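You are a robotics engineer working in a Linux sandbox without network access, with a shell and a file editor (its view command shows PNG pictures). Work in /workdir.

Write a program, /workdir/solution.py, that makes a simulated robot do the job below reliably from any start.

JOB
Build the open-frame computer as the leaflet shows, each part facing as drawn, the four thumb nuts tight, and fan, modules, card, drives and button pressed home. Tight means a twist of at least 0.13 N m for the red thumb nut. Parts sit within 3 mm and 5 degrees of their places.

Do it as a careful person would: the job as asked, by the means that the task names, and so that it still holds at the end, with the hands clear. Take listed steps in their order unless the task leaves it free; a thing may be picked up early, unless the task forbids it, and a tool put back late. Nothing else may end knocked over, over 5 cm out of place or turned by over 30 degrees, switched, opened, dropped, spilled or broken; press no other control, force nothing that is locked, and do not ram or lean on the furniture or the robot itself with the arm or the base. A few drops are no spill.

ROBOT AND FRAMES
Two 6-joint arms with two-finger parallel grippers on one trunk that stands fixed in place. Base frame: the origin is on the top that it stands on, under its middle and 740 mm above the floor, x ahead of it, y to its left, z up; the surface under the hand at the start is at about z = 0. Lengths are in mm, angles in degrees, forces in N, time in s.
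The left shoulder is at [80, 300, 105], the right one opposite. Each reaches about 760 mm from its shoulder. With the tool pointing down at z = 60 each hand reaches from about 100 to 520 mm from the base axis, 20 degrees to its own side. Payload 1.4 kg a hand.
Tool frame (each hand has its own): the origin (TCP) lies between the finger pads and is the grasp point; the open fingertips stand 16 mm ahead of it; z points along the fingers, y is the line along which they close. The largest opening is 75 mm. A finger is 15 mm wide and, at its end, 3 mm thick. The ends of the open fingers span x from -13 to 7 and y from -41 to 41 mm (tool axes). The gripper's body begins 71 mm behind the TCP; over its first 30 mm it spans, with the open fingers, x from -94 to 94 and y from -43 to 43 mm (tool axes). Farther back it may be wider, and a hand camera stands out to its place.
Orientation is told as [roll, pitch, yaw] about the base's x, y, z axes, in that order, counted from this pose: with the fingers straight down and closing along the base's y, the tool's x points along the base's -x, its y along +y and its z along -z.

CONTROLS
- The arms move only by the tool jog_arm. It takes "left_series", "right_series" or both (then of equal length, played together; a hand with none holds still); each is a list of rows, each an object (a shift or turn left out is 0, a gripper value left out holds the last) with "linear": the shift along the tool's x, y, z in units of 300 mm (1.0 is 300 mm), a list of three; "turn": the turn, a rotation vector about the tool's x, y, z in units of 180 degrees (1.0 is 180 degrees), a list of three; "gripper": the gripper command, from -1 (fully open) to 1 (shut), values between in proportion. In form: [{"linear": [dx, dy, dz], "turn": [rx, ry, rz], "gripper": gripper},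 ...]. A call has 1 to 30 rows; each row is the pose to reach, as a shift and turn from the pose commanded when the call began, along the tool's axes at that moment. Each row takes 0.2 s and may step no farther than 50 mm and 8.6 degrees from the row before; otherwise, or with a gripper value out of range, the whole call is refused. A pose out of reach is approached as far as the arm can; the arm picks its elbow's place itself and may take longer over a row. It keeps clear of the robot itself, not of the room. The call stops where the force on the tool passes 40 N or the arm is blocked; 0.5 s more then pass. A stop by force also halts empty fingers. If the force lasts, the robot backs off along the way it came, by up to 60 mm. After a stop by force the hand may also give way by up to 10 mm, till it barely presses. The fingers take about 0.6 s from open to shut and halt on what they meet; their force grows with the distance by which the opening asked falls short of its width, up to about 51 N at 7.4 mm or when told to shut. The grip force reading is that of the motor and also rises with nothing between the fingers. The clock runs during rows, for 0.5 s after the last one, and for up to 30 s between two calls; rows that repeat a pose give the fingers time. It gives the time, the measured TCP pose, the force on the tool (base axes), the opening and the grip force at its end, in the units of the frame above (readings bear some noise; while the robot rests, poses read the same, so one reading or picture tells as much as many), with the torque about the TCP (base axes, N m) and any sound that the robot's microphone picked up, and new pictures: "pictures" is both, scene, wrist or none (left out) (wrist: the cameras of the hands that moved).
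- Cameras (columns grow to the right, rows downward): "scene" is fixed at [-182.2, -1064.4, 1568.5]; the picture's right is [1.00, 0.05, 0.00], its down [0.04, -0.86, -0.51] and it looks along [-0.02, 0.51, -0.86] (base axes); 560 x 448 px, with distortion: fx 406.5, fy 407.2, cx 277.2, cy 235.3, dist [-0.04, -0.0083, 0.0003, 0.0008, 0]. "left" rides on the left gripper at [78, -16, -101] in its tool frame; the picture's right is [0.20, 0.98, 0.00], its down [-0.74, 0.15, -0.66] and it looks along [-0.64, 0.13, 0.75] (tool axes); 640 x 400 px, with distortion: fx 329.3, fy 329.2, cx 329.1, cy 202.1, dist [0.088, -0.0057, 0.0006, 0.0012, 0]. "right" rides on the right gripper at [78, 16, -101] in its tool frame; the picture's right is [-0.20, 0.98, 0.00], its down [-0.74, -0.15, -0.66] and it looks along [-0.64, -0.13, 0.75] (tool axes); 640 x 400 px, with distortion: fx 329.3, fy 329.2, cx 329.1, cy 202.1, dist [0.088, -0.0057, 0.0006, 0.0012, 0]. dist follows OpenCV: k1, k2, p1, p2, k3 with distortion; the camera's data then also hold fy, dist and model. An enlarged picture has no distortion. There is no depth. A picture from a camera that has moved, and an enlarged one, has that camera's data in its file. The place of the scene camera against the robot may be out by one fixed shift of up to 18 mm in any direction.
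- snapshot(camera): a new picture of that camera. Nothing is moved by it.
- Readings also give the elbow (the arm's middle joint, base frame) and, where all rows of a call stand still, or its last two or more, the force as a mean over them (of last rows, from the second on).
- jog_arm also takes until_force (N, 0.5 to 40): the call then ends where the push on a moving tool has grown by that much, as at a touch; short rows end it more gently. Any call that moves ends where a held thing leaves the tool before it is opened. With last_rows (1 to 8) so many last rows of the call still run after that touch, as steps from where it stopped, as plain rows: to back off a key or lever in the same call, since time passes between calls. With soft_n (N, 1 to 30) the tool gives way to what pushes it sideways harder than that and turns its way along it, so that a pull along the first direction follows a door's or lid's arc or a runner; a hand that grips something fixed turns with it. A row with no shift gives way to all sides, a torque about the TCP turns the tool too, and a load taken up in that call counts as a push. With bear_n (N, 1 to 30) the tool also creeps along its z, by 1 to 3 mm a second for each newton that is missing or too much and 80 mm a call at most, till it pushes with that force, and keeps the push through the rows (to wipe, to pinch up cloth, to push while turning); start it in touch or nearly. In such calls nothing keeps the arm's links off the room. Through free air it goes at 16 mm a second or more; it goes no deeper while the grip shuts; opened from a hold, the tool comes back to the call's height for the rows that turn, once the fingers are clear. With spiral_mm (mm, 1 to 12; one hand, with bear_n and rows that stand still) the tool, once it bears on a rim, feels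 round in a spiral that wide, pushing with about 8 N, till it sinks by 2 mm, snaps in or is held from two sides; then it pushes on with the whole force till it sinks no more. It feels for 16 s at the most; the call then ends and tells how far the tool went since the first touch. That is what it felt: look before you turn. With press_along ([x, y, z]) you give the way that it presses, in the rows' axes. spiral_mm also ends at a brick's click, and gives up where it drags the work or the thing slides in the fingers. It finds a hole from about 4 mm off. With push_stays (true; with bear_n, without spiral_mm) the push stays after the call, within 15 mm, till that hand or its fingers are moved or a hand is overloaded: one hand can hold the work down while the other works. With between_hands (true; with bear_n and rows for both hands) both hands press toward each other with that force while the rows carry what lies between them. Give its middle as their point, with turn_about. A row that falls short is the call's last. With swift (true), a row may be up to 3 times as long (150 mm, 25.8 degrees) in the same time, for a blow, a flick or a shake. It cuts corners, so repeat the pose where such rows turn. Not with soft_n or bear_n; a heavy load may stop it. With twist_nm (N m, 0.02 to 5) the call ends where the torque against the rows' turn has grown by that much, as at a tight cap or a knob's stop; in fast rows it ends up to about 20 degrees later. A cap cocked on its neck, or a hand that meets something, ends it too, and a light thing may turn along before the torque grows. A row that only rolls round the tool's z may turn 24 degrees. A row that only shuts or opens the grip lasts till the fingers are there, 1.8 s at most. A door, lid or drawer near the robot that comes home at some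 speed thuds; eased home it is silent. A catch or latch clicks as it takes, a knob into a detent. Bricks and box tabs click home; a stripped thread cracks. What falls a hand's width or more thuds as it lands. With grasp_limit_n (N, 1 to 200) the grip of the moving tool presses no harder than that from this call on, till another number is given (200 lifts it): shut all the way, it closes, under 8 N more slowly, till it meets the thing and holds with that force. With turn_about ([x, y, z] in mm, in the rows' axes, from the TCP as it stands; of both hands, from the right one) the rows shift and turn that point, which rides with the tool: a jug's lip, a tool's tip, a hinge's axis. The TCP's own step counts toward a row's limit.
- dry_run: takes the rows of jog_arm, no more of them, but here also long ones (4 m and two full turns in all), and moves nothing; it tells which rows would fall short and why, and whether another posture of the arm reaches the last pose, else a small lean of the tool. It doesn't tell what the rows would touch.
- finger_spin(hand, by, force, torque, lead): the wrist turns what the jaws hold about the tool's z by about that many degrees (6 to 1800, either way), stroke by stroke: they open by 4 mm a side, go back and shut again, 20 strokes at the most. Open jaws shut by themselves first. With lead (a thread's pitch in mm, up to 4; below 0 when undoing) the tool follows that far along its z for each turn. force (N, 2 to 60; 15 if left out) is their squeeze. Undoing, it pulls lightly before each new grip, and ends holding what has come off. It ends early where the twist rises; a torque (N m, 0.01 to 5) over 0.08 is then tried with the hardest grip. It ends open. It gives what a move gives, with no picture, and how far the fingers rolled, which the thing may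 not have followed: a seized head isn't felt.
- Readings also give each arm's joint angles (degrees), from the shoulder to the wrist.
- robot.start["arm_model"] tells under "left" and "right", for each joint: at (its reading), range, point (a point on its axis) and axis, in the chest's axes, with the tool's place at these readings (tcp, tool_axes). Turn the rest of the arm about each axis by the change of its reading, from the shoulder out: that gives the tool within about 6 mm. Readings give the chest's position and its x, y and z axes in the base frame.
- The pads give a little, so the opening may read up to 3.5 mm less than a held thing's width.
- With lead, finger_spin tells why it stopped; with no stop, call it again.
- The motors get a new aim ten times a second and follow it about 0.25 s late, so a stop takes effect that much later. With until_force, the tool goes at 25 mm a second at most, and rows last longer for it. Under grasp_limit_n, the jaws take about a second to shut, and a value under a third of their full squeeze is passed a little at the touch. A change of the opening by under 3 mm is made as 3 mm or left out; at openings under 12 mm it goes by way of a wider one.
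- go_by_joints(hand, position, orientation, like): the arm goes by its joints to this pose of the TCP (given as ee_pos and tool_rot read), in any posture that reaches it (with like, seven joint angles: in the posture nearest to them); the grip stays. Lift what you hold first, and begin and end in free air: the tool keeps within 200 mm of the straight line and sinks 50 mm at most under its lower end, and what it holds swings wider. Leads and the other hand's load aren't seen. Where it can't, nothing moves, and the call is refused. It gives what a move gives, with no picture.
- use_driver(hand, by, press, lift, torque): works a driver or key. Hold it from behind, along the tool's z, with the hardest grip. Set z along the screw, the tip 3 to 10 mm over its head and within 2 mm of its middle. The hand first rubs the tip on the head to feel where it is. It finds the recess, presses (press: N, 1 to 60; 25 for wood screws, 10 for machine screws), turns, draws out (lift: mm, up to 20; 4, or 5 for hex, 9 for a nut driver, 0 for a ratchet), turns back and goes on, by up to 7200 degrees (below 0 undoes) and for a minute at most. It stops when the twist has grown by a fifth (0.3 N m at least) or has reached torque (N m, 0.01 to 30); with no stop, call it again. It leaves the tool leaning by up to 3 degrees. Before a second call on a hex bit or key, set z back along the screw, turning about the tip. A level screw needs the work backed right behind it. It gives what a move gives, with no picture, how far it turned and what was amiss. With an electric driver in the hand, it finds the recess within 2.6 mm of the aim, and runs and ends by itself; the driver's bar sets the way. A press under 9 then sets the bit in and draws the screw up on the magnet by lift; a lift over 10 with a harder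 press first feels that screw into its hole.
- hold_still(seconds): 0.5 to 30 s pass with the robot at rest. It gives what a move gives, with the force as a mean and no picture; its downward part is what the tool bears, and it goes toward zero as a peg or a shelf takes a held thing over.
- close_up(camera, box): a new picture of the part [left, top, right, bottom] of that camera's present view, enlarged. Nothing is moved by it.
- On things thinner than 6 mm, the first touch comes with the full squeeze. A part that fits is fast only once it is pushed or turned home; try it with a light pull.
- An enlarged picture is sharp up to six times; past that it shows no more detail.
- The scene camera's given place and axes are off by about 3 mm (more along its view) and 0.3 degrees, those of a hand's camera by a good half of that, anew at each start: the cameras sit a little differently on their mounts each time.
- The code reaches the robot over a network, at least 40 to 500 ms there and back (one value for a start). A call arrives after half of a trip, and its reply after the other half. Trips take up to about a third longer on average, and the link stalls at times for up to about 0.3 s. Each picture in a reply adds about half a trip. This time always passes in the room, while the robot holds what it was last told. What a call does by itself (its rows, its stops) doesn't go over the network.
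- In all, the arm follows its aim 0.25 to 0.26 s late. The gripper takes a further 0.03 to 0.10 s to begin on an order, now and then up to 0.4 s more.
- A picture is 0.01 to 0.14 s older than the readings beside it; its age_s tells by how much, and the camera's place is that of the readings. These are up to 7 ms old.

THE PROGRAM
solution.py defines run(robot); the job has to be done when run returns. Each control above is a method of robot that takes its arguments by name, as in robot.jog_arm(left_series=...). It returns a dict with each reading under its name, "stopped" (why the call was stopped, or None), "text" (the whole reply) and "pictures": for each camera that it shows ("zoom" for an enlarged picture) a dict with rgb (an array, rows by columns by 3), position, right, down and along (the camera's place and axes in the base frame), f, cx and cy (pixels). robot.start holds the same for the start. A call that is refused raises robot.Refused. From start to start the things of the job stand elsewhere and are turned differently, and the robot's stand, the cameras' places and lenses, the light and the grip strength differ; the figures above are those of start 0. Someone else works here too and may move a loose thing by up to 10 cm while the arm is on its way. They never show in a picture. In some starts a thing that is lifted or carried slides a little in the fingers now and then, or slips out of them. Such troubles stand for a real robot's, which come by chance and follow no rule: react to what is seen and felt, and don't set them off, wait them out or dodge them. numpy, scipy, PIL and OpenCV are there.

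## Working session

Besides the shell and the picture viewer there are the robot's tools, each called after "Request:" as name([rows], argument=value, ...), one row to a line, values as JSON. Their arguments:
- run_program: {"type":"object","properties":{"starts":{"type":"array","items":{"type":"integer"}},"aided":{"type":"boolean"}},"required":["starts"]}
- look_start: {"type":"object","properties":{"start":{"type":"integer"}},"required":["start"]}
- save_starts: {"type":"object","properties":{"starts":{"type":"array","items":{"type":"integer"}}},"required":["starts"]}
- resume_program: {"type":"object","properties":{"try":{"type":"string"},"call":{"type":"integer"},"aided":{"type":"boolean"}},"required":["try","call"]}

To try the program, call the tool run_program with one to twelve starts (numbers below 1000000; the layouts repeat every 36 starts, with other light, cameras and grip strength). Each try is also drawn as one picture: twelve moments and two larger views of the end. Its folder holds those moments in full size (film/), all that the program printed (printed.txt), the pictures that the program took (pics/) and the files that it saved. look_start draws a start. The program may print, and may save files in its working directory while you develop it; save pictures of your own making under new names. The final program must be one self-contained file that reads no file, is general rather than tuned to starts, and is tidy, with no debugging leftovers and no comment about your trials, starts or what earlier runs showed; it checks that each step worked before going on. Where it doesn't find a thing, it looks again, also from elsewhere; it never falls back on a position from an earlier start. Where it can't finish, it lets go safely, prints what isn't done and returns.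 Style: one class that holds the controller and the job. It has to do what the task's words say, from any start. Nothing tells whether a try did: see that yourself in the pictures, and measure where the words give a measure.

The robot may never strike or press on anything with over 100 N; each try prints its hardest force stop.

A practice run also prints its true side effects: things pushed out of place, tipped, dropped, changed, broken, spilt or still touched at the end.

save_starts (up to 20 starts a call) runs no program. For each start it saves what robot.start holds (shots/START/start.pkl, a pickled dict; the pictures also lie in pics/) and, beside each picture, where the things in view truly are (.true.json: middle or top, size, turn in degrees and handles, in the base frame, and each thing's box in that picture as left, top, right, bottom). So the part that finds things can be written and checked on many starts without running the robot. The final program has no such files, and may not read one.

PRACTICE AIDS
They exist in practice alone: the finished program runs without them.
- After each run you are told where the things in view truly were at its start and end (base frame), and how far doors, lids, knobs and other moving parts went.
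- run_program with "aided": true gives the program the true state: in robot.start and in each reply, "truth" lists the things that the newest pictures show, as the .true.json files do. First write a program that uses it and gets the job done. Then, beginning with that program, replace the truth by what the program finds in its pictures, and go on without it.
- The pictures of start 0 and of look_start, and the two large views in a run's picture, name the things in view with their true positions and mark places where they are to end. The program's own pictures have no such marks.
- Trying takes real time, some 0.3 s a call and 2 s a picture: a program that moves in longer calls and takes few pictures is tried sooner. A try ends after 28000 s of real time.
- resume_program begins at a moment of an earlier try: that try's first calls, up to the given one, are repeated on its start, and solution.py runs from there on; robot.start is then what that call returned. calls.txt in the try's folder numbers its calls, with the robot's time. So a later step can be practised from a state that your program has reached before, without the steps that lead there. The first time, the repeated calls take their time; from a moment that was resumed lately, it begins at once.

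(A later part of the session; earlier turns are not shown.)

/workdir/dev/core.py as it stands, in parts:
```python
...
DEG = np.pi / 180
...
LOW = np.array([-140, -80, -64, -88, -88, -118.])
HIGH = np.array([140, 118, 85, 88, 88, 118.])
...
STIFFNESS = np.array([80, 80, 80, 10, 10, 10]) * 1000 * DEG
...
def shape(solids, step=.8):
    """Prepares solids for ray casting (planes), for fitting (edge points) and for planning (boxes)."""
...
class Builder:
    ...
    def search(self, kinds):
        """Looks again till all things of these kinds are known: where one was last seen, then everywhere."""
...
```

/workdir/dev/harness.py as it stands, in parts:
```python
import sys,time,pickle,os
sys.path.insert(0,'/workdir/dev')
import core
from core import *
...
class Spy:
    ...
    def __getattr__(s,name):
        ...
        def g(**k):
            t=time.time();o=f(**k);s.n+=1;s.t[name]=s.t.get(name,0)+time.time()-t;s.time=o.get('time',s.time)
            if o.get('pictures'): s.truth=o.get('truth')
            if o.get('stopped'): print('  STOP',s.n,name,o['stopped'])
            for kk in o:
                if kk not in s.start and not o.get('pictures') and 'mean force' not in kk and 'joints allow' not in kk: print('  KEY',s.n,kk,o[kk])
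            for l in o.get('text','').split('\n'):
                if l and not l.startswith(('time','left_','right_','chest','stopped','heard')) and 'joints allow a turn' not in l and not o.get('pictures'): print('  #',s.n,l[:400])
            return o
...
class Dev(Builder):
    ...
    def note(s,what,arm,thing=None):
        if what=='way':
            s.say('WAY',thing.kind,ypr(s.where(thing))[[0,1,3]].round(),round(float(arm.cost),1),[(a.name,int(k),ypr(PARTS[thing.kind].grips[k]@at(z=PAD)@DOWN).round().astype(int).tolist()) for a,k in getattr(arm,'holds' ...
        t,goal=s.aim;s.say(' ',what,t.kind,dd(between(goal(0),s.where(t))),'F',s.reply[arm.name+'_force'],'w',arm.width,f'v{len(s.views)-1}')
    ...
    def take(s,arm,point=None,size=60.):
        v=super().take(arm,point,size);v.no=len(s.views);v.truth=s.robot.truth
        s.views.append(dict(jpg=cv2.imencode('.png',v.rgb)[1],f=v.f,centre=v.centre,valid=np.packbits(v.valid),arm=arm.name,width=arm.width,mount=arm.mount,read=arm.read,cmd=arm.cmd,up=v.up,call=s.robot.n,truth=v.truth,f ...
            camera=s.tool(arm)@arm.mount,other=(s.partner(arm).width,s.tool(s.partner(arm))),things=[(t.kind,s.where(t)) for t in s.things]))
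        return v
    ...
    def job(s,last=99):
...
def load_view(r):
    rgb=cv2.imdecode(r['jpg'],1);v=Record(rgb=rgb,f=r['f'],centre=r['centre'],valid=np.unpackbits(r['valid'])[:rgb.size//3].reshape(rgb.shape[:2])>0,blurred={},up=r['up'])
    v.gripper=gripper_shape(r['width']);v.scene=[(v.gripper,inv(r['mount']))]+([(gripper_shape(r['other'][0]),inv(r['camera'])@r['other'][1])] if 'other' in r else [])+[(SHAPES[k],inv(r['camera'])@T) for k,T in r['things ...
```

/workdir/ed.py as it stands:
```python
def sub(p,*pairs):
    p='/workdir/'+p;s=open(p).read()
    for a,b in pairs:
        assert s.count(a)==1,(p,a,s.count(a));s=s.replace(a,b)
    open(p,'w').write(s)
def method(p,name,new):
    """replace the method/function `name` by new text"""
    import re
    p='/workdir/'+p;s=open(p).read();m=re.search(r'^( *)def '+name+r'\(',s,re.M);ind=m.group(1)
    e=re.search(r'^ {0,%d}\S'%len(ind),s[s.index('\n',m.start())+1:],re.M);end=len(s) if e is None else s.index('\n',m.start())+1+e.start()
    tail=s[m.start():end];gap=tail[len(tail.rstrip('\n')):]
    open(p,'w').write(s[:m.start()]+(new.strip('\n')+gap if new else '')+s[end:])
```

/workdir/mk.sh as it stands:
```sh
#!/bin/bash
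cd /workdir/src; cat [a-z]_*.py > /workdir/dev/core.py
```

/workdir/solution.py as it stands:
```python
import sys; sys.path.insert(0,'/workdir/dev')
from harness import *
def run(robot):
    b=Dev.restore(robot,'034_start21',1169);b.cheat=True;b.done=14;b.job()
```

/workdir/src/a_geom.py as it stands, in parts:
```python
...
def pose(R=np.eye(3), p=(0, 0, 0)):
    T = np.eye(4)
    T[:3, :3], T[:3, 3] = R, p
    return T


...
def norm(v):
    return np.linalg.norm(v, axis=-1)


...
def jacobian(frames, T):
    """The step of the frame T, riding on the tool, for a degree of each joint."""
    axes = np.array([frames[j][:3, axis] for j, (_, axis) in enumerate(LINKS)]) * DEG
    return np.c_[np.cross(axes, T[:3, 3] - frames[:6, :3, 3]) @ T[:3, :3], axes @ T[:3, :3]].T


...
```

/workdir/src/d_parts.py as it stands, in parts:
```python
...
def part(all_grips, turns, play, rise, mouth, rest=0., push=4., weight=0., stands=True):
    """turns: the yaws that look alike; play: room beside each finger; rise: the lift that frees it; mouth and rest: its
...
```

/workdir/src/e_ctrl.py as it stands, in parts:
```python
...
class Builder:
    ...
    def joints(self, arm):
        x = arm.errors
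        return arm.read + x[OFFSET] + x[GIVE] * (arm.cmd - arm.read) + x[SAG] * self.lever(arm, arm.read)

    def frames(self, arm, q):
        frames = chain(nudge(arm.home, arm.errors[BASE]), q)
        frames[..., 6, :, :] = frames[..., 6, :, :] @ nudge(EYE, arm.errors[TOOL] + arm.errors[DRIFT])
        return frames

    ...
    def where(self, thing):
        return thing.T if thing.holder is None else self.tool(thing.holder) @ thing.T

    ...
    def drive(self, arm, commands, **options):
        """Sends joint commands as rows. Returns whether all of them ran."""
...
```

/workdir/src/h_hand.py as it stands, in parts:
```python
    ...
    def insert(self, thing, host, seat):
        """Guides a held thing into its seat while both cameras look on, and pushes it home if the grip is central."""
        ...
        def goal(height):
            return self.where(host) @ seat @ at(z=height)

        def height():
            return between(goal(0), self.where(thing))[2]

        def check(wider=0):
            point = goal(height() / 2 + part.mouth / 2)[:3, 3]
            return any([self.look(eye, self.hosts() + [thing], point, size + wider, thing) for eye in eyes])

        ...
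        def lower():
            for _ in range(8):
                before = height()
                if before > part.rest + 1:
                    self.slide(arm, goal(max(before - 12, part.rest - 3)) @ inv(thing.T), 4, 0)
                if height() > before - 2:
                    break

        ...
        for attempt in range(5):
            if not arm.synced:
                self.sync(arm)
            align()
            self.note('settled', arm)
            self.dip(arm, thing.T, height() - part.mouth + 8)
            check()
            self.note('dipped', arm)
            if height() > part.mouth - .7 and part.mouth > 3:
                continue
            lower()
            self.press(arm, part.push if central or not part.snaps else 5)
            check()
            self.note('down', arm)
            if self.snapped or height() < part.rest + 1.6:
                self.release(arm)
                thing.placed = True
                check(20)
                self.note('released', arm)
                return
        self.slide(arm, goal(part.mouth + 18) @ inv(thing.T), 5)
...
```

View /tmp/m.png

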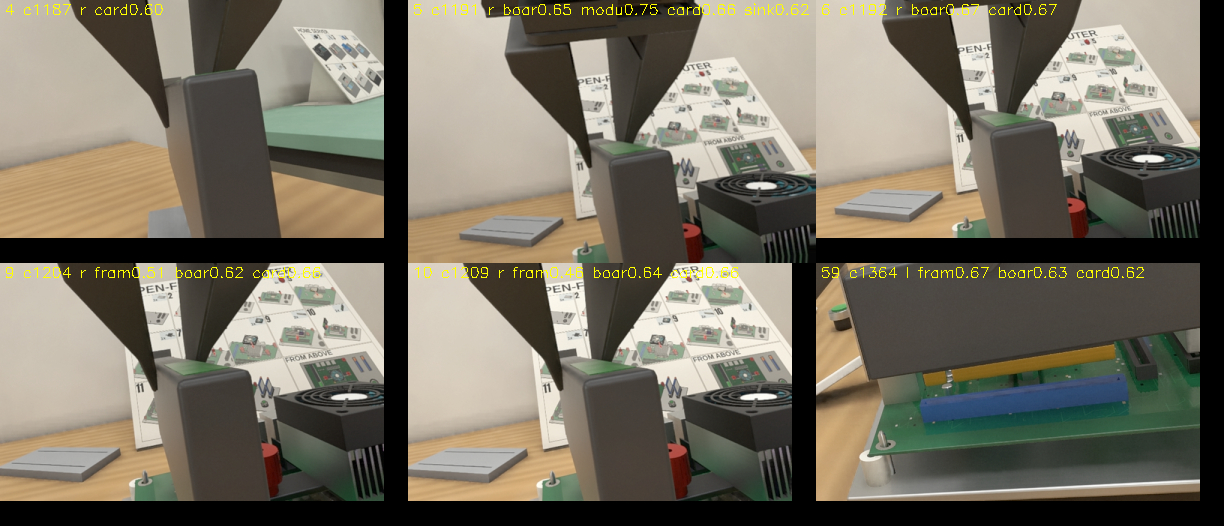

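```bash
cd /workdir && df -h . /tmp | cat; du -sh runs runs/035_start21/* | tail -20; python - <<'E'
from ed import *
method('src/e_ctrl.py','thrust','''
    def thrust(self, arm, q, point, force=(0, 0, -1)):
        """How far the command leads each joint to push with a force at a point of the room."""
        return np.array(force) @ jacobian(self.frames(arm, q), pose(p=point))[:3] / DEG / STIFFNESS
''')
method('src/h_hand.py','press','''
    def press(self, arm, force, sideways=(0, 0, 0)):
        """Pushes a held thing down, and then also sideways, with a growing force, and eases off again."""
        start, q, point = arm.cmd, self.joints(arm), self.where(arm.held)[:3, 3]
        down, aside = force * self.thrust(arm, q, point), self.thrust(arm, q, point, sideways)
        shares = [(min(step / (3 if np.any(sideways) else 6), 1), np.clip(step / 5 - .4, 0, 1)) for step in range(1, 9)]
        if self.drive(arm, [np.clip(start + a * down + b * aside, LOW, HIGH) for a, b in shares]):
            self.note('pressed', arm)
            self.drive(arm, [start] * 3)
''')
sub('src/h_hand.py',
("""            if height() > part.mouth - .7 and part.mouth > 3:
                continue
            lower()
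            self.press(arm, part.push if central or not part.snaps else 5)
""","""            for _ in range(2):
                if on_rim():
                    way = (goal(height()) - self.where(thing))[:3, 3] + self.rng.normal(0, [.2, .2, 0])
                    self.press(arm, 3.5, 2.2 * way / norm(way))
                    check()
                    self.note('felt', arm)
            if on_rim():
                continue
            lower()
            for force in (part.push, part.push + 5)[:1 + part.snaps] if central or not part.snaps else [5]:
                if arm.synced and not self.snapped:
                    self.press(arm, force)
"""),
("        def check(wider=0):","        def on_rim():\n            return part.mouth > 3 and height() > part.mouth - .7\n\n        def check(wider=0):"))
sub('dev/harness.py',
("s.views.append(dict(jpg=cv2.imencode('.png',v.rgb)[1],f=v.f,centre=v.centre,valid=np.packbits(v.valid),",
 "os.makedirs('v',exist_ok=True);name=os.path.abspath(f'v/{v.no}.'+('png' if point is None and not getattr(s,'done',0) else 'jpg'));cv2.imwrite(name,v.rgb,[] if name[-3:]=='png' else [cv2.IMWRITE_JPEG_QUALITY,93,cv2.IMWRITE_JPEG_SAMPLING_FACTOR,cv2.IMWRITE_JPEG_SAMPLING_FACTOR_444])\n        s.views.append(dict(file=name,f=v.f,centre=v.centre,valid=cv2.imencode('.png',v.valid.astype(np.uint8))[1],"),
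("rgb=cv2.imdecode(r['jpg'],1);v=Record(rgb=rgb,f=r['f'],centre=r['centre'],valid=np.unpackbits(r['valid'])[:rgb.size//3].reshape(rgb.shape[:2])>0,",
 "rgb=cv2.imdecode(r['jpg'],1) if 'jpg' in r else cv2.imread(r['dir']+'/v/'+os.path.basename(r['file']) if 'dir' in r else r['file']);v=Record(rgb=rgb,f=r['f'],centre=r['centre'],valid=(np.unpackbits(r['valid'])[:rgb.size//3].reshape(rgb.shape[:2]) if 'jpg' in r else cv2.imdecode(r['valid'],0))>0,"),
("if kk not in s.start and","if kk not in s.start and not kk.startswith('stop') and"),
("('time','left_','right_','chest','stopped','heard')","('time','left_','right_','chest','stop','heard')"),
("import sys,time,pickle,os\n","import sys,time,pickle,os\nos.environ['OPENBLAS_NUM_THREADS']='1'\n"),
)
open('solution.py','w').write('''import sys; sys.path.insert(0,'/workdir/dev')
from harness import *
def run(robot):
    b=Dev(robot);b.cheat=True;b.job()
''')
E
./mk.sh; env | grep -i thread
```

```text
Filesystem      Size  Used Avail Use% Mounted on
/dev/vda        252G  3.1G   79G   4% /
/dev/vda        252G  3.1G   79G   4% /
1.5G	runs
```

Request:
run_program(starts=[36,37,38,39,40,41,42,43,44,45,46,47], aided=true)

```text
start 36: the program ran to its end; ended at 1310 s after 1006 calls; force stops 0; side effects: oc spacer2 is still touched; picture: runs/036_start36/film.png
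truly, at the start (base frame, mm): open frame middle [342.0, -252.0, 23.0], turned -88.0 degrees; green motherboard middle [292.0, 39.0, 36.0], turned -90.0 degrees; white spacer middle [194.0, -620.0, 8.0], turned -143.0 degrees; cpu chip middle [336.0, -502.0, 16.0], turned -59.0 degrees; heat sink middle [328.0, -620.0, 18.0], turned -84.0 degrees; red thumb nut middle [473.0, -615.0, 10.0], turned -132.0 degrees; red thumb nut middle [432.0, -557.0, 10.0], turned -86.0 degrees; ram module middle [528.0, 7.0, 21.0], turned -65.0 degrees; ram module middle [562.0, 24.0, 21.0], turned -65.0 degrees; graphics card middle [185.0, -756.0, 42.0], turned -68.0 degrees; solid-state drive middle [425.0, 202.0, 54.0], turned -104.0 degrees; solid-state drive middle [435.0, 241.0, 54.0], turned -104.0 degrees; start button middle [134.0, -496.0, 12.0], turned -113.0 degrees; drive stand middle [430.0, 222.0, 11.0], turned -104.0 degrees; card stand middle [189.0, -757.0, 8.0], turned -68.0 degrees; chip stand middle [336.0, -502.0, 7.0], turned -59.0 degrees
truly, at the end (base frame, mm): open frame middle [342.0, -252.0, 23.0], turned -88.0 degrees; green motherboard middle [292.0, 39.0, 36.0], turned -90.0 degrees; white spacer middle [420.0, -291.0, 24.0], turned 22.0 degrees; white spacer middle [266.0, -313.0, 44.0], turned -150.0 degrees; cpu chip middle [336.0, -502.0, 16.0], turned -59.0 degrees; heat sink middle [328.0, -620.0, 18.0], turned -84.0 degrees; red thumb nut middle [473.0, -615.0, 10.0], turned -132.0 degrees; red thumb nut middle [486.0, -284.0, 10.0], turned 139.0 degrees; red thumb nut middle [432.0, -557.0, 10.0], turned -86.0 degrees; red thumb nut middle [157.0, -347.0, 10.0], turned 17.0 degrees; ram module middle [528.0, 7.0, 21.0], turned -65.0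 degrees; ram module middle [562.0, 24.0, 21.0], turned -65.0 degrees; graphics card middle [185.0, -756.0, 42.0], turned -68.0 degrees; solid-state drive middle [425.0, 202.0, 54.0], turned -104.0 degrees; solid-state drive middle [435.0, 241.0, 54.0], turned -104.0 degrees; start button middle [134.0, -496.0, 12.0], turned -113.0 degrees

start 37: the program ran to its end; ended at 2174 s after 1603 calls; force stops 0; side effects: oc chip is still touched; picture: runs/036_start37/film.png
truly, at the start (base frame, mm): open frame middle [313.0, 190.0, 23.0], turned -90.0 degrees; green motherboard middle [293.0, 508.0, 36.0], turned -91.0 degrees; white spacer middle [419.0, -171.0, 8.0], turned -85.0 degrees; cpu chip middle [338.0, -42.0, 16.0], turned -87.0 degrees; heat sink middle [234.0, -87.0, 18.0], turned -96.0 degrees; red thumb nut middle [453.0, -246.0, 10.0], turned 94.0 degrees; red thumb nut middle [367.0, -199.0, 10.0], turned 108.0 degrees; heat sink fan middle [255.0, 705.0, 8.0], turned -70.0 degrees; ram module middle [513.0, 443.0, 21.0], turned -64.0 degrees; ram module middle [547.0, 459.0, 21.0], turned -64.0 degrees; graphics card middle [207.0, -308.0, 42.0], turned -61.0 degrees; solid-state drive middle [443.0, 629.0, 54.0], turned -96.0 degrees; solid-state drive middle [447.0, 669.0, 54.0], turned -96.0 degrees; start button middle [444.0, -2.0, 12.0], turned 168.0 degrees; card stand middle [210.0, -307.0, 8.0], turned -61.0 degrees; drive stand middle [445.0, 649.0, 11.0], turned -96.0 degrees
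truly, at the end (base frame, mm): open frame middle [314.0, 190.0, 23.0], turned -90.0 degrees; green motherboard middle [313.0, 243.0, 48.0], turned -90.0 degrees; cpu chip middle [321.0, 221.0, 59.0], turned -90.0 degrees; red thumb nut middle [453.0, -246.0, 10.0], turned 94.0 degrees; red thumb nut middle [391.0, 148.0, 44.0], turned 128.0 degrees; heat sink fan middle [255.0, 705.0, 8.0], turned -70.0 degrees; ram module middle [513.0, 443.0, 21.0], turned -64.0 degrees; graphics card middle [207.0, -308.0, 42.0], turned -61.0 degrees; solid-state drive middle [443.0, 629.0, 54.0], turned -96.0 degrees; chip stand middle [338.0, -42.0, 7.0], turned -87.0 degrees; card stand middle [210.0, -307.0, 8.0], turned -61.0 degrees; motherboard rest middle [293.0, 508.0, 10.0], turned -91.0 degrees; computer leaflet middle [608.0, 84.0, 133.0], turned -95.0 degrees; module stand middle [530.0, 451.0, 5.0], turned -64.0 degrees

start 38: the program ran to its end; ended at 445 s after 205 calls; force stops 0; side effects: none; picture: runs/036_start38/film.png
truly, at the start (base frame, mm): open frame middle [312.0, -70.0, 23.0], turned -89.0 degrees; green motherboard middle [269.0, 232.0, 36.0], turned -96.0 degrees; white spacer middle [360.0, -368.0, 8.0], turned -134.0 degrees; white spacer middle [382.0, -470.0, 8.0], turned -137.0 degrees; cpu chip middle [332.0, -303.0, 16.0], turned -78.0 degrees; red thumb nut middle [402.0, -298.0, 10.0], turned -14.0 degrees; red thumb nut middle [272.0, -469.0, 10.0], turned 168.0 degrees; heat sink fan middle [195.0, 391.0, 8.0], turned 96.0 degrees; ram module middle [413.0, 217.0, 21.0], turned -83.0 degrees; ram module middle [450.0, 222.0, 21.0], turned -83.0 degrees; graphics card middle [350.0, -573.0, 42.0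], turned -101.0 degrees; solid-state drive middle [333.0, 426.0, 54.0], turned -103.0 degrees; solid-state drive middle [341.0, 465.0, 54.0], turned -103.0 degrees; module stand middle [431.0, 220.0, 5.0], turned -83.0 degrees; motherboard rest middle [269.0, 232.0, 10.0], turned -96.0 degrees; card stand middle [352.0, -575.0, 8.0], turned -101.0 degrees
truly, at the end (base frame, mm): open frame middle [312.0, -70.0, 23.0], turned -89.0 degrees; green motherboard middle [269.0, 232.0, 36.0], turned -96.0 degrees; white spacer middle [154.0, -80.0, 8.0], turned 95.0 degrees; white spacer middle [382.0, -470.0, 8.0], turned -137.0 degrees; white spacer middle [216.0, -308.0, 8.0], turned 79.0 degrees; heat sink middle [549.0, -357.0, 18.0], turned -180.0 degrees; red thumb nut middle [129.0, -205.0, 10.0], turned -130.0 degrees; heat sink fan middle [195.0, 391.0, 8.0], turned 96.0 degrees; ram module middle [413.0, 217.0, 21.0], turned -83.0 degrees; ram module middle [450.0, 222.0, 21.0], turned -83.0 degrees; graphics card middle [350.0, -573.0, 42.0], turned -101.0 degrees; solid-state drive middle [333.0, 426.0, 54.0], turned -103.0 degrees; solid-state drive middle [341.0, 465.0, 54.0], turned -103.0 degrees; start button middle [479.0, -114.0, 12.0], turned -137.0 degrees; drive stand middle [337.0, 446.0, 11.0], turned -103.0 degrees; card stand middle [352.0, -575.0, 8.0], turned -101.0 degrees

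start 39: the program ran to its end; ended at 2433 s after 1518 calls; force stops 0; side effects: oc chip is still touched; picture: runs/036_start39/film.png
truly, at the start (base frame, mm): open frame middle [344.0, 149.0, 23.0], turned -96.0 degrees; green motherboard middle [304.0, 453.0, 36.0], turned -86.0 degrees; cpu chip middle [273.0, -98.0, 16.0], turned -90.0 degrees; heat sink middle [500.0, -249.0, 18.0], turned 39.0 degrees; red thumb nut middle [388.0, -125.0, 10.0], turned -69.0 degrees; heat sink fan middle [152.0, 670.0, 8.0], turned -136.0 degrees; ram module middle [457.0, 480.0, 21.0], turned -106.0 degrees; ram module middle [493.0, 469.0, 21.0], turned -106.0 degrees; graphics card middle [214.0, -358.0, 42.0], turned -65.0 degrees; solid-state drive middle [331.0, 602.0, 54.0], turned -92.0 degrees; solid-state drive middle [332.0, 642.0, 54.0], turned -92.0 degrees; start button middle [483.0, -77.0, 12.0], turned -94.0 degrees; drive stand middle [332.0, 622.0, 11.0], turned -92.0 degrees; card stand middle [217.0, -358.0, 8.0], turned -65.0 degrees; chip stand middle [273.0, -98.0, 7.0], turned -90.0 degrees; module stand middle [475.0, 474.0, 5.0], turned -106.0 degrees
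truly, at the end (base frame, mm): open frame middle [344.0, 149.0, 23.0], turned -96.0 degrees; green motherboard middle [349.0, 201.0, 48.0], turned -96.0 degrees; white spacer middle [263.0, 116.0, 24.0], turned -69.0 degrees; white spacer middle [416.0, 99.0, 24.0], turned 173.0 degrees; cpu chip middle [342.0, 24.0, 66.0], turned -94.0 degrees; heat sink middle [500.0, -249.0, 18.0], turned 39.0 degrees; red thumb nut middle [416.0, 99.0, 44.0], turned 140.0 degrees; red thumb nut middle [388.0, -125.0, 10.0], turned -69.0 degrees; red thumb nut middle [497.0, 62.0, 10.0], turned 101.0 degrees; heat sink fan middle [152.0, 670.0, 8.0], turned -136.0 degrees; graphics card middle [214.0, -358.0, 42.0], turned -65.0 degrees; solid-state drive middle [331.0, 602.0, 54.0], turned -92.0 degrees; solid-state drive middle [332.0, 642.0, 54.0], turned -92.0 degrees; start button middle [483.0, -77.0, 12.0], turned -94.0 degrees; chip stand middle [273.0, -98.0, 7.0], turned -90.0 degrees; computer leaflet middle [633.0, 107.0, 133.0], turned -90.0 degrees

start 40: the program ran to its end; ended at 2327 s after 1707 calls; force stops 0; side effects: none; picture: runs/036_start40/film.png
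truly, at the start (base frame, mm): open frame middle [260.0, 148.0, 23.0], turned -94.0 degrees; green motherboard middle [265.0, 454.0, 36.0], turned -92.0 degrees; heat sink middle [470.0, -229.0, 18.0], turned -6.0 degrees; red thumb nut middle [426.0, 159.0, 10.0], turned 64.0 degrees; heat sink fan middle [519.0, 620.0, 8.0], turned -13.0 degrees; ram module middle [404.0, 440.0, 21.0], turned -87.0 degrees; ram module middle [441.0, 442.0, 21.0], turned -87.0 degrees; graphics card middle [349.0, -347.0, 42.0], turned -57.0 degrees; solid-state drive middle [238.0, 626.0, 54.0], turned -76.0 degrees; solid-state drive middle [228.0, 664.0, 54.0], turned -76.0 degrees; card stand middle [352.0, -346.0, 8.0], turned -57.0 degrees; module stand middle [423.0, 441.0, 5.0], turned -87.0 degrees; computer leaflet middle [569.0, 122.0, 133.0], turned -92.0 degrees; chip stand middle [223.0, -102.0, 7.0], turned -92.0 degrees; drive stand middle [233.0, 645.0, 11.0], turned -76.0 degrees
truly, at the end (base frame, mm): open frame middle [260.0, 148.0, 23.0], turned -95.0 degrees; green motherboard middle [264.0, 200.0, 48.0], turned -95.0 degrees; cpu chip middle [284.0, -38.0, 11.0], turned -95.0 degrees; heat sink middle [470.0, -229.0, 18.0], turned -6.0 degrees; ram module middle [404.0, 440.0, 21.0], turned -87.0 degrees; ram module middle [441.0, 442.0, 21.0], turned -87.0 degrees; graphics card middle [349.0, -347.0, 42.0], turned -57.0 degrees; solid-state drive middle [238.0, 626.0, 54.0], turned -76.0 degrees; solid-state drive middle [228.0, 664.0, 54.0], turned -76.0 degrees; motherboard rest middle [265.0, 454.0, 10.0], turned -92.0 degrees; card stand middle [352.0, -346.0, 8.0], turned -57.0 degrees; drive stand middle [233.0, 645.0, 11.0], turned -76.0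 degrees; module stand middle [423.0, 441.0, 5.0], turned -87.0 degrees; chip stand middle [223.0, -102.0, 7.0], turned -92.0 degrees

start 41: the program ran to its end; ended at 2644 s after 1649 calls; force stops 0; side effects: none; picture: runs/036_start41/film.png
truly, at the start (base frame, mm): open frame middle [333.0, -254.0, 23.0], turned -101.0 degrees; green motherboard middle [317.0, 60.0, 36.0], turned -89.0 degrees; white spacer middle [152.0, -536.0, 8.0], turned 118.0 degrees; cpu chip middle [413.0, -510.0, 16.0], turned -79.0 degrees; heat sink middle [241.0, -526.0, 18.0], turned -69.0 degrees; red thumb nut middle [340.0, -614.0, 10.0], turned 7.0 degrees; red thumb nut middle [435.0, -616.0, 10.0], turned 17.0 degrees; red thumb nut middle [97.0, -406.0, 10.0], turned 43.0 degrees; red thumb nut middle [266.0, -642.0, 10.0], turned -66.0 degrees; heat sink fan middle [149.0, 183.0, 8.0], turned -13.0 degrees; ram module middle [435.0, 45.0, 21.0], turned -90.0 degrees; ram module middle [473.0, 45.0, 21.0], turned -90.0 degrees; graphics card middle [376.0, -772.0, 42.0], turned -107.0 degrees; solid-state drive middle [376.0, 224.0, 54.0], turned -90.0 degrees; solid-state drive middle [376.0, 264.0, 54.0], turned -90.0 degrees; start button middle [102.0, -640.0, 12.0], turned -147.0 degrees
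truly, at the end (base frame, mm): open frame middle [333.0, -254.0, 23.0], turned -101.0 degrees; green motherboard middle [342.0, -202.0, 48.0], turned -101.0 degrees; cpu chip middle [346.0, -225.0, 39.0], turned -101.0 degrees; heat sink middle [345.0, -225.0, 59.0], turned 79.0 degrees; red thumb nut middle [400.0, -310.0, 44.0], turned 42.0 degrees; red thumb nut middle [357.0, -171.0, 58.0], turned 41.0 degrees; red thumb nut middle [335.0, -279.0, 58.0], turned -49.0 degrees; red thumb nut middle [285.0, -96.0, 44.0], turned 50.0 degrees; heat sink fan middle [345.0, -225.0, 79.0], turned -101.0 degrees; ram module middle [299.0, -212.0, 55.0], turned -101.0 degrees; graphics card middle [376.0, -772.0, 42.0], turned -107.0 degrees; solid-state drive middle [376.0, 224.0, 54.0], turned -90.0 degrees; solid-state drive middle [376.0, 264.0, 54.0], turned -90.0 degrees; start button middle [102.0, -640.0, 12.0], turned -147.0 degrees; chip stand middle [413.0, -510.0, 7.0], turned -79.0 degrees; card stand middle [379.0, -774.0, 8.0], turned -107.0 degrees

start 42: the program ran to its end; ended at 2729 s after 1488 calls; force stops 0; side effects: none; picture: runs/036_start42/film.png
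truly, at the start (base frame, mm): open frame middle [249.0, 12.0, 23.0], turned -179.0 degrees; green motherboard middle [311.0, 243.0, 36.0], turned -93.0 degrees; cpu chip middle [347.0, -258.0, 16.0], turned -112.0 degrees; heat sink middle [161.0, -395.0, 18.0], turned -78.0 degrees; red thumb nut middle [366.0, -339.0, 10.0], turned -150.0 degrees; red thumb nut middle [445.0, -399.0, 10.0], turned 75.0 degrees; red thumb nut middle [419.0, -239.0, 10.0], turned 32.0 degrees; heat sink fan middle [228.0, 422.0, 8.0], turned 24.0 degrees; ram module middle [497.0, 247.0, 21.0], turned -83.0 degrees; ram module middle [534.0, 252.0, 21.0], turned -83.0 degrees; graphics card middle [379.0, -528.0, 42.0], turned -101.0 degrees; solid-state drive middle [352.0, 437.0, 54.0], turned -113.0 degrees; solid-state drive middle [368.0, 473.0, 54.0], turned -113.0 degrees; chip stand middle [347.0, -258.0, 7.0], turned -112.0 degrees; module stand middle [516.0, 249.0, 5.0], turned -83.0 degrees; drive stand middle [360.0, 455.0, 11.0], turned -113.0 degrees
truly, at the end (base frame, mm): open frame middle [249.0, 12.0, 23.0], turned -179.0 degrees; green motherboard middle [301.0, 13.0, 48.0], turned -180.0 degrees; heat sink middle [279.0, 4.0, 59.0], turned 0.0 degrees; red thumb nut middle [208.0, -65.0, 44.0], turned -114.0 degrees; red thumb nut middle [224.0, 4.0, 58.0], turned 132.0 degrees; heat sink fan middle [279.0, 4.0, 79.0], turned -90.0 degrees; ram module middle [285.0, 55.0, 51.0], turned -179.0 degrees; ram module middle [285.0, 75.0, 51.0], turned -179.0 degrees; graphics card middle [371.0, 2.0, 72.0], turned -179.0 degrees; solid-state drive middle [157.0, -29.0, 66.0], turned -179.0 degrees; solid-state drive middle [117.0, -30.0, 66.0], turned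 -179.0 degrees; start button middle [135.0, 66.0, 30.0], turned -90.0 degrees; drive stand middle [361.0, 456.0, 11.0], turned -113.0 degrees; card stand middle [383.0, -530.0, 8.0], turned -101.0 degrees; motherboard rest middle [311.0, 243.0, 10.0], turned -93.0 degrees; chip stand middle [347.0, -258.0, 7.0], turned -112.0 degrees

start 43: the program ran to its end; ended at 2112 s after 1557 calls; force stops 0; side effects: none; picture: runs/036_start43/film.png
truly, at the start (base frame, mm): open frame middle [313.0, 90.0, 23.0], turned -90.0 degrees; green motherboard middle [310.0, 387.0, 36.0], turned -88.0 degrees; white spacer middle [443.0, 173.0, 8.0], turned -28.0 degrees; heat sink middle [427.0, -256.0, 18.0], turned -167.0 degrees; heat sink fan middle [114.0, 480.0, 8.0], turned -70.0 degrees; ram module middle [537.0, 351.0, 21.0], turned -69.0 degrees; ram module middle [573.0, 365.0, 21.0], turned -69.0 degrees; graphics card middle [412.0, -392.0, 42.0], turned -125.0 degrees; solid-state drive middle [297.0, 570.0, 54.0], turned -112.0 degrees; solid-state drive middle [312.0, 607.0, 54.0], turned -112.0 degrees; start button middle [427.0, -154.0, 12.0], turned 178.0 degrees; card stand middle [414.0, -394.0, 8.0], turned -125.0 degrees; module stand middle [555.0, 358.0, 5.0], turned -69.0 degrees; drive stand middle [304.0, 589.0, 11.0], turned -112.0 degrees; computer leaflet middle [625.0, 32.0, 133.0], turned -91.0 degrees
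truly, at the end (base frame, mm): open frame middle [313.0, 90.0, 23.0], turned -90.0 degrees; green motherboard middle [312.0, 143.0, 48.0], turned -90.0 degrees; white spacer middle [389.0, 236.0, 24.0], turned -153.0 degrees; cpu chip middle [264.0, -151.0, 16.0], turned -108.0 degrees; heat sink middle [427.0, -256.0, 18.0], turned -167.0 degrees; red thumb nut middle [390.0, 48.0, 44.0], turned -154.0 degrees; heat sink fan middle [114.0, 480.0, 8.0], turned -70.0 degrees; ram module middle [537.0, 351.0, 21.0], turned -69.0 degrees; ram module middle [573.0, 365.0, 21.0], turned -69.0 degrees; graphics card middle [412.0, -392.0, 42.0], turned -125.0 degrees; solid-state drive middle [297.0, 570.0, 54.0], turned -112.0 degrees; solid-state drive middle [312.0, 607.0, 54.0], turned -112.0 degrees; motherboard rest middle [310.0, 387.0, 10.0], turned -88.0 degrees; drive stand middle [304.0, 589.0, 11.0], turned -112.0 degrees; card stand middle [414.0, -394.0, 8.0], turned -125.0 degrees; chip stand middle [267.0, -150.0, 7.0], turned -109.0 degrees

start 44: the program ran to its end; ended at 2273 s after 1498 calls; force stops 0; side effects: oc chip is still touched; picture: runs/036_start44/film.png
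truly, at the start (base frame, mm): open frame middle [347.0, 186.0, 23.0], turned -90.0 degrees; green motherboard middle [268.0, 484.0, 36.0], turned -94.0 degrees; cpu chip middle [266.0, -40.0, 16.0], turned -92.0 degrees; heat sink middle [445.0, -70.0, 18.0], turned 83.0 degrees; heat sink fan middle [516.0, 693.0, 8.0], turned 173.0 degrees; ram module middle [511.0, 481.0, 21.0], turned -104.0 degrees; ram module middle [548.0, 472.0, 21.0], turned -104.0 degrees; graphics card middle [207.0, -264.0, 42.0], turned -56.0 degrees; solid-state drive middle [368.0, 646.0, 54.0], turned -106.0 degrees; solid-state drive middle [379.0, 685.0, 54.0], turned -106.0 degrees; start button middle [500.0, 347.0, 12.0], turned 5.0 degrees; drive stand middle [374.0, 665.0, 11.0], turned -106.0 degrees; card stand middle [210.0, -263.0, 8.0], turned -56.0 degrees; module stand middle [530.0, 477.0, 5.0], turned -104.0 degrees
truly, at the end (base frame, mm): open frame middle [346.0, 186.0, 23.0], turned -90.0 degrees; green motherboard middle [346.0, 238.0, 48.0], turned -90.0 degrees; white spacer middle [423.0, 143.0, 24.0], turned -18.0 degrees; cpu chip middle [257.0, -54.0, 95.0], turned -96.0 degrees; heat sink middle [445.0, -70.0, 18.0], turned 83.0 degrees; red thumb nut middle [295.0, -159.0, 10.0], turned -149.0 degrees; red thumb nut middle [423.0, 144.0, 44.0], turned 128.0 degrees; red thumb nut middle [270.0, 332.0, 44.0], turned 39.0 degrees; heat sink fan middle [516.0, 693.0, 8.0], turned 173.0 degrees; ram module middle [511.0, 481.0, 21.0], turned -104.0 degrees; ram module middle [548.0, 472.0, 21.0], turned -104.0 degrees; graphics card middle [207.0, -264.0, 42.0], turned -56.0 degrees; solid-state drive middle [368.0, 646.0, 54.0], turned -106.0 degrees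; solid-state drive middle [379.0, 685.0, 54.0], turned -106.0 degrees; chip stand middle [266.0, -40.0, 7.0], turned -92.0 degrees; card stand middle [210.0, -263.0, 8.0], turned -56.0 degrees

start 45: the program ran to its end; ended at 2209 s after 1587 calls; force stops 0; side effects: none; picture: runs/036_start45/film.png
truly, at the start (base frame, mm): open frame middle [311.0, -62.0, 23.0], turned -92.0 degrees; green motherboard middle [299.0, 255.0, 36.0], turned -91.0 degrees; white spacer middle [412.0, -362.0, 8.0], turned 95.0 degrees; white spacer middle [485.0, -377.0, 8.0], turned 161.0 degrees; cpu chip middle [335.0, -283.0, 16.0], turned -91.0 degrees; heat sink middle [382.0, -461.0, 18.0], turned 173.0 degrees; red thumb nut middle [440.0, -300.0, 10.0], turned -112.0 degrees; heat sink fan middle [469.0, 439.0, 8.0], turned 143.0 degrees; ram module middle [447.0, 265.0, 21.0], turned -105.0 degrees; ram module middle [483.0, 255.0, 21.0], turned -105.0 degrees; graphics card middle [276.0, -576.0, 42.0], turned -117.0 degrees; solid-state drive middle [343.0, 448.0, 54.0], turned -78.0 degrees; solid-state drive middle [334.0, 487.0, 54.0], turned -78.0 degrees; module stand middle [465.0, 260.0, 5.0], turned -105.0 degrees; chip stand middle [335.0, -283.0, 7.0], turned -91.0 degrees; drive stand middle [338.0, 468.0, 11.0], turned -78.0 degrees
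truly, at the end (base frame, mm): open frame middle [311.0, -62.0, 23.0], turned -92.0 degrees; green motherboard middle [312.0, -9.0, 48.0], turned -92.0 degrees; white spacer middle [393.0, 81.0, 24.0], turned -117.0 degrees; white spacer middle [239.0, 86.0, 24.0], turned 67.0 degrees; cpu chip middle [333.0, -283.0, 16.0], turned -91.0 degrees; heat sink middle [382.0, -461.0, 18.0], turned 173.0 degrees; red thumb nut middle [239.0, 87.0, 44.0], turned -149.0 degrees; red thumb nut middle [460.0, 6.0, 10.0], turned 31.0 degrees; red thumb nut middle [150.0, -221.0, 10.0], turned -168.0 degrees; red thumb nut middle [387.0, -106.0, 44.0], turned -129.0 degrees; heat sink fan middle [469.0, 439.0, 8.0], turned 143.0 degrees; ram module middle [447.0, 265.0, 21.0], turned -105.0 degrees; ram module middle [483.0, 255.0, 21.0], turned -105.0 degrees; graphics card middle [276.0, -576.0, 42.0], turned -117.0 degrees; solid-state drive middle [343.0, 448.0, 54.0], turned -78.0 degrees; solid-state drive middle [334.0, 487.0, 54.0], turned -78.0 degrees

start 46: the program ran to its end; ended at 2539 s after 1920 calls; force stops 0; side effects: oc chip is still touched; picture: runs/036_start46/film.png
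truly, at the start (base frame, mm): open frame middle [313.0, 90.0, 23.0], turned -90.0 degrees; green motherboard middle [312.0, 395.0, 36.0], turned -90.0 degrees; white spacer middle [478.0, -85.0, 8.0], turned -11.0 degrees; white spacer middle [441.0, -87.0, 8.0], turned -65.0 degrees; white spacer middle [491.0, 106.0, 8.0], turned -80.0 degrees; cpu chip middle [356.0, -124.0, 16.0], turned -80.0 degrees; heat sink middle [106.0, -125.0, 18.0], turned 62.0 degrees; red thumb nut middle [190.0, -10.0, 10.0], turned 69.0 degrees; red thumb nut middle [474.0, -137.0, 10.0], turned -85.0 degrees; red thumb nut middle [165.0, -453.0, 10.0], turned -23.0 degrees; heat sink fan middle [156.0, 396.0, 8.0], turned 162.0 degrees; ram module middle [464.0, 413.0, 21.0], turned -77.0 degrees; ram module middle [501.0, 422.0, 21.0], turned -77.0 degrees; graphics card middle [234.0, -365.0, 42.0], turned -61.0 degrees; solid-state drive middle [355.0, 562.0, 54.0], turned -97.0 degrees; solid-state drive middle [360.0, 601.0, 54.0], turned -97.0 degrees
truly, at the end (base frame, mm): open frame middle [313.0, 90.0, 23.0], turned -90.0 degrees; green motherboard middle [312.0, 142.0, 48.0], turned -90.0 degrees; cpu chip middle [320.0, 120.0, 60.0], turned -90.0 degrees; heat sink middle [106.0, -125.0, 18.0], turned 62.0 degrees; red thumb nut middle [390.0, 48.0, 44.0], turned 38.0 degrees; red thumb nut middle [165.0, -453.0, 10.0], turned -23.0 degrees; heat sink fan middle [156.0, 396.0, 8.0], turned 162.0 degrees; graphics card middle [234.0, -365.0, 42.0], turned -61.0 degrees; solid-state drive middle [355.0, 562.0, 54.0], turned -97.0 degrees; start button middle [387.0, -213.0, 12.0], turned 166.0 degrees; card stand middle [237.0, -364.0, 8.0], turned -61.0 degrees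; chip stand middle [356.0, -124.0, 7.0], turned -80.0 degrees; motherboard rest middle [312.0, 395.0, 10.0], turned -90.0 degrees; computer leaflet middle [632.0, 60.0, 133.0], turned -90.0 degrees; module stand middle [482.0, 418.0, 5.0], turned -77.0 degrees

start 47: the program ran to its end; ended at 2442 s after 1745 calls; force stops 0; side effects: oc chip is still touched; picture: runs/036_start47/film.png
truly, at the start (base frame, mm): open frame middle [320.0, 222.0, 23.0], turned -3.0 degrees; green motherboard middle [306.0, 480.0, 36.0], turned -90.0 degrees; heat sink middle [258.0, -21.0, 18.0], turned 99.0 degrees; heat sink fan middle [250.0, 673.0, 8.0], turned 67.0 degrees; ram module middle [514.0, 465.0, 21.0], turned -54.0 degrees; ram module middle [545.0, 488.0, 21.0], turned -54.0 degrees; graphics card middle [346.0, -267.0, 42.0], turned -106.0 degrees; solid-state drive middle [419.0, 674.0, 54.0], turned -83.0 degrees; solid-state drive middle [415.0, 713.0, 54.0], turned -83.0 degrees; card stand middle [349.0, -269.0, 8.0], turned -106.0 degrees; module stand middle [529.0, 476.0, 5.0], turned -54.0 degrees; computer leaflet middle [628.0, 135.0, 133.0], turned -90.0 degrees; drive stand middle [417.0, 694.0, 11.0], turned -83.0 degrees
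truly, at the end (base frame, mm): open frame middle [320.0, 222.0, 23.0], turned -3.0 degrees; green motherboard middle [269.0, 224.0, 48.0], turned -3.0 degrees; cpu chip middle [491.0, 22.0, 103.0], turned -56.0 degrees; heat sink middle [258.0, -21.0, 18.0], turned 99.0 degrees; heat sink fan middle [250.0, 673.0, 8.0], turned 67.0 degrees; ram module middle [514.0, 465.0, 21.0], turned -54.0 degrees; ram module middle [545.0, 488.0, 21.0], turned -54.0 degrees; graphics card middle [346.0, -267.0, 42.0], turned -106.0 degrees; solid-state drive middle [419.0, 674.0, 54.0], turned -83.0 degrees; solid-state drive middle [415.0, 713.0, 54.0], turned -83.0 degrees; chip stand middle [441.0, -9.0, 7.0], turned -67.0 degrees; computer leaflet middle [628.0, 135.0, 133.0], turned -90.0 degrees; card stand middle [349.0, -269.0, 8.0], turned -106.0 degrees
```

```bash
cd /workdir && cat > summ.py <<'E'
import sys,glob,re
for d in sorted(glob.glob('/workdir/runs/'+sys.argv[1]+'*')):
    L=open(d+'/log.txt').read().split('\n');out=[];last=0;tr=[]
    for l in L:
        m=re.match(r'\[(\d+) (\d+)s (\d+)r\] (.*)',l)
        if m:
            n=int(m[1]);w=m[4].split()
            if w[0]=='CHECKPOINT': out.append(f'{w[1][:3]}{n-last}'+('{'+','.join(tr)+'}' if tr else ''));last=n;tr=[]
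            elif w[0]=='GAVE': tr.append('GAVEUP')
            elif w[0]=='REFOUND': tr.append('refound')
            elif w[0]=='WAY':
                h=''.join(x[0] for x in re.findall(r"\('(left|right)'",l))+('T' if re.search(r'\] \[[-\d. ]+\]$',l) else '')
                if len(h)>1: tr.append(h)
            elif w[0]=='times': out.append(f'| {m[3]}r')
        elif re.match(r'\w+( hand)?: ',l): tr.append(l.split(': ',1)[1].replace('it ','')[:22])
        elif 'STOP' in l: tr.append('STOP:'+re.sub(r'.*hand\): ','',l)[4:16])
        elif 'Traceback' in l: tr.append('CRASH')
    s=' '.join(out)+str(tr or '')
    s=re.sub(r'([^,{}]+)(,\1)+(?=[,}])',lambda m:m[1]+'*%d'%(m[0].count(',')+1),s)
    print(d.split('start')[1],s)
E
python summ.py 036
```

```text
36 sur117 spa260{does not go in} spa212{does not go in} spa210{does not go in} spa204{does not go in,is out of reach*7,GAVEUP} | 1155r['its place is out of re', 'its place is out of re', 'its place is out of re']
37 sur141 spa41 spa50 spa44 spa45 boa61 nut186 nut155 chi875{does not go in*8,GAVEUP} | 2064r['no way to the table', 'no way to the table', 'no way to the table']
38 sur116 spa85{is not where was seen,refound,is not where was seen,refound,is not where was seen,refound,is not where was seen,refound,is not where was seen,refound,is not where was seen,refound,is not where was seen,refound,is not where was seen,GAVEUP} | 431r
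39 sur116 spa50 spa45 spa63 spa63 boa65 nut175 nut154 chi777{does not go in*8,GAVEUP} | 2111r['row 1 steps farther th', 'found no way there; no'*4, 'found no way there; no']
40 sur116 spa47 spa47 spa44 spa39 boa83{STOP:held thing l,slipped out of the fin,refound} nut281 nut163 chi873{does not go in*8,GAVEUP} | 2102r
41 sur268 spa97 spa56 spa57 spa56 boa64 nut227 nut148 chi54 sin70 nut154 nut144 fan55 mod196{is not where was seen,refound,is not where was seen,refound,is not where was seen,refound,does not snap in*5,GAVEUP} | 2024r
42 sur116 spa48 spa44 spa45 spa57 boa50 nut159 nut161 chi47 sin43 nut158 nut156 fan54 mod43 mod54 car97{rlr} but47 dri45 dri57 | 2011r
43 sur116 spa42 spa54 spa56 spa44 boa54 nut179 nut156 chi843{does not go in*8,GAVEUP} | 2033r
44 sur116 spa62 spa47 spa45 spa58 boa63 nut173 nut155 chi766{does not go in*8,GAVEUP} | 2108r['row 1 steps farther th', 'found no way there; no'*2, 'row 1 steps farther th']
45 sur116 spa45 spa43 spa42 spa167{does not go in} boa82 nut181 nut149 chi749{does not go in*8,GAVEUP} | 2059r
46 sur191 spa82 spa48 spa45 spa64 boa55 nut172 nut183 chi1075{does not go in*8,GAVEUP} | 2270r['no way to the table', 'no way to the table', 'no way to the table']
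47 sur116 spa123 spa52 spa67 spa52 boa56 nut185 nut169 chi912{does not go in*8,GAVEUP} | 2222r['row 1 steps farther th', 'found no way there; no'*2, 'row 1 steps farther th']
```

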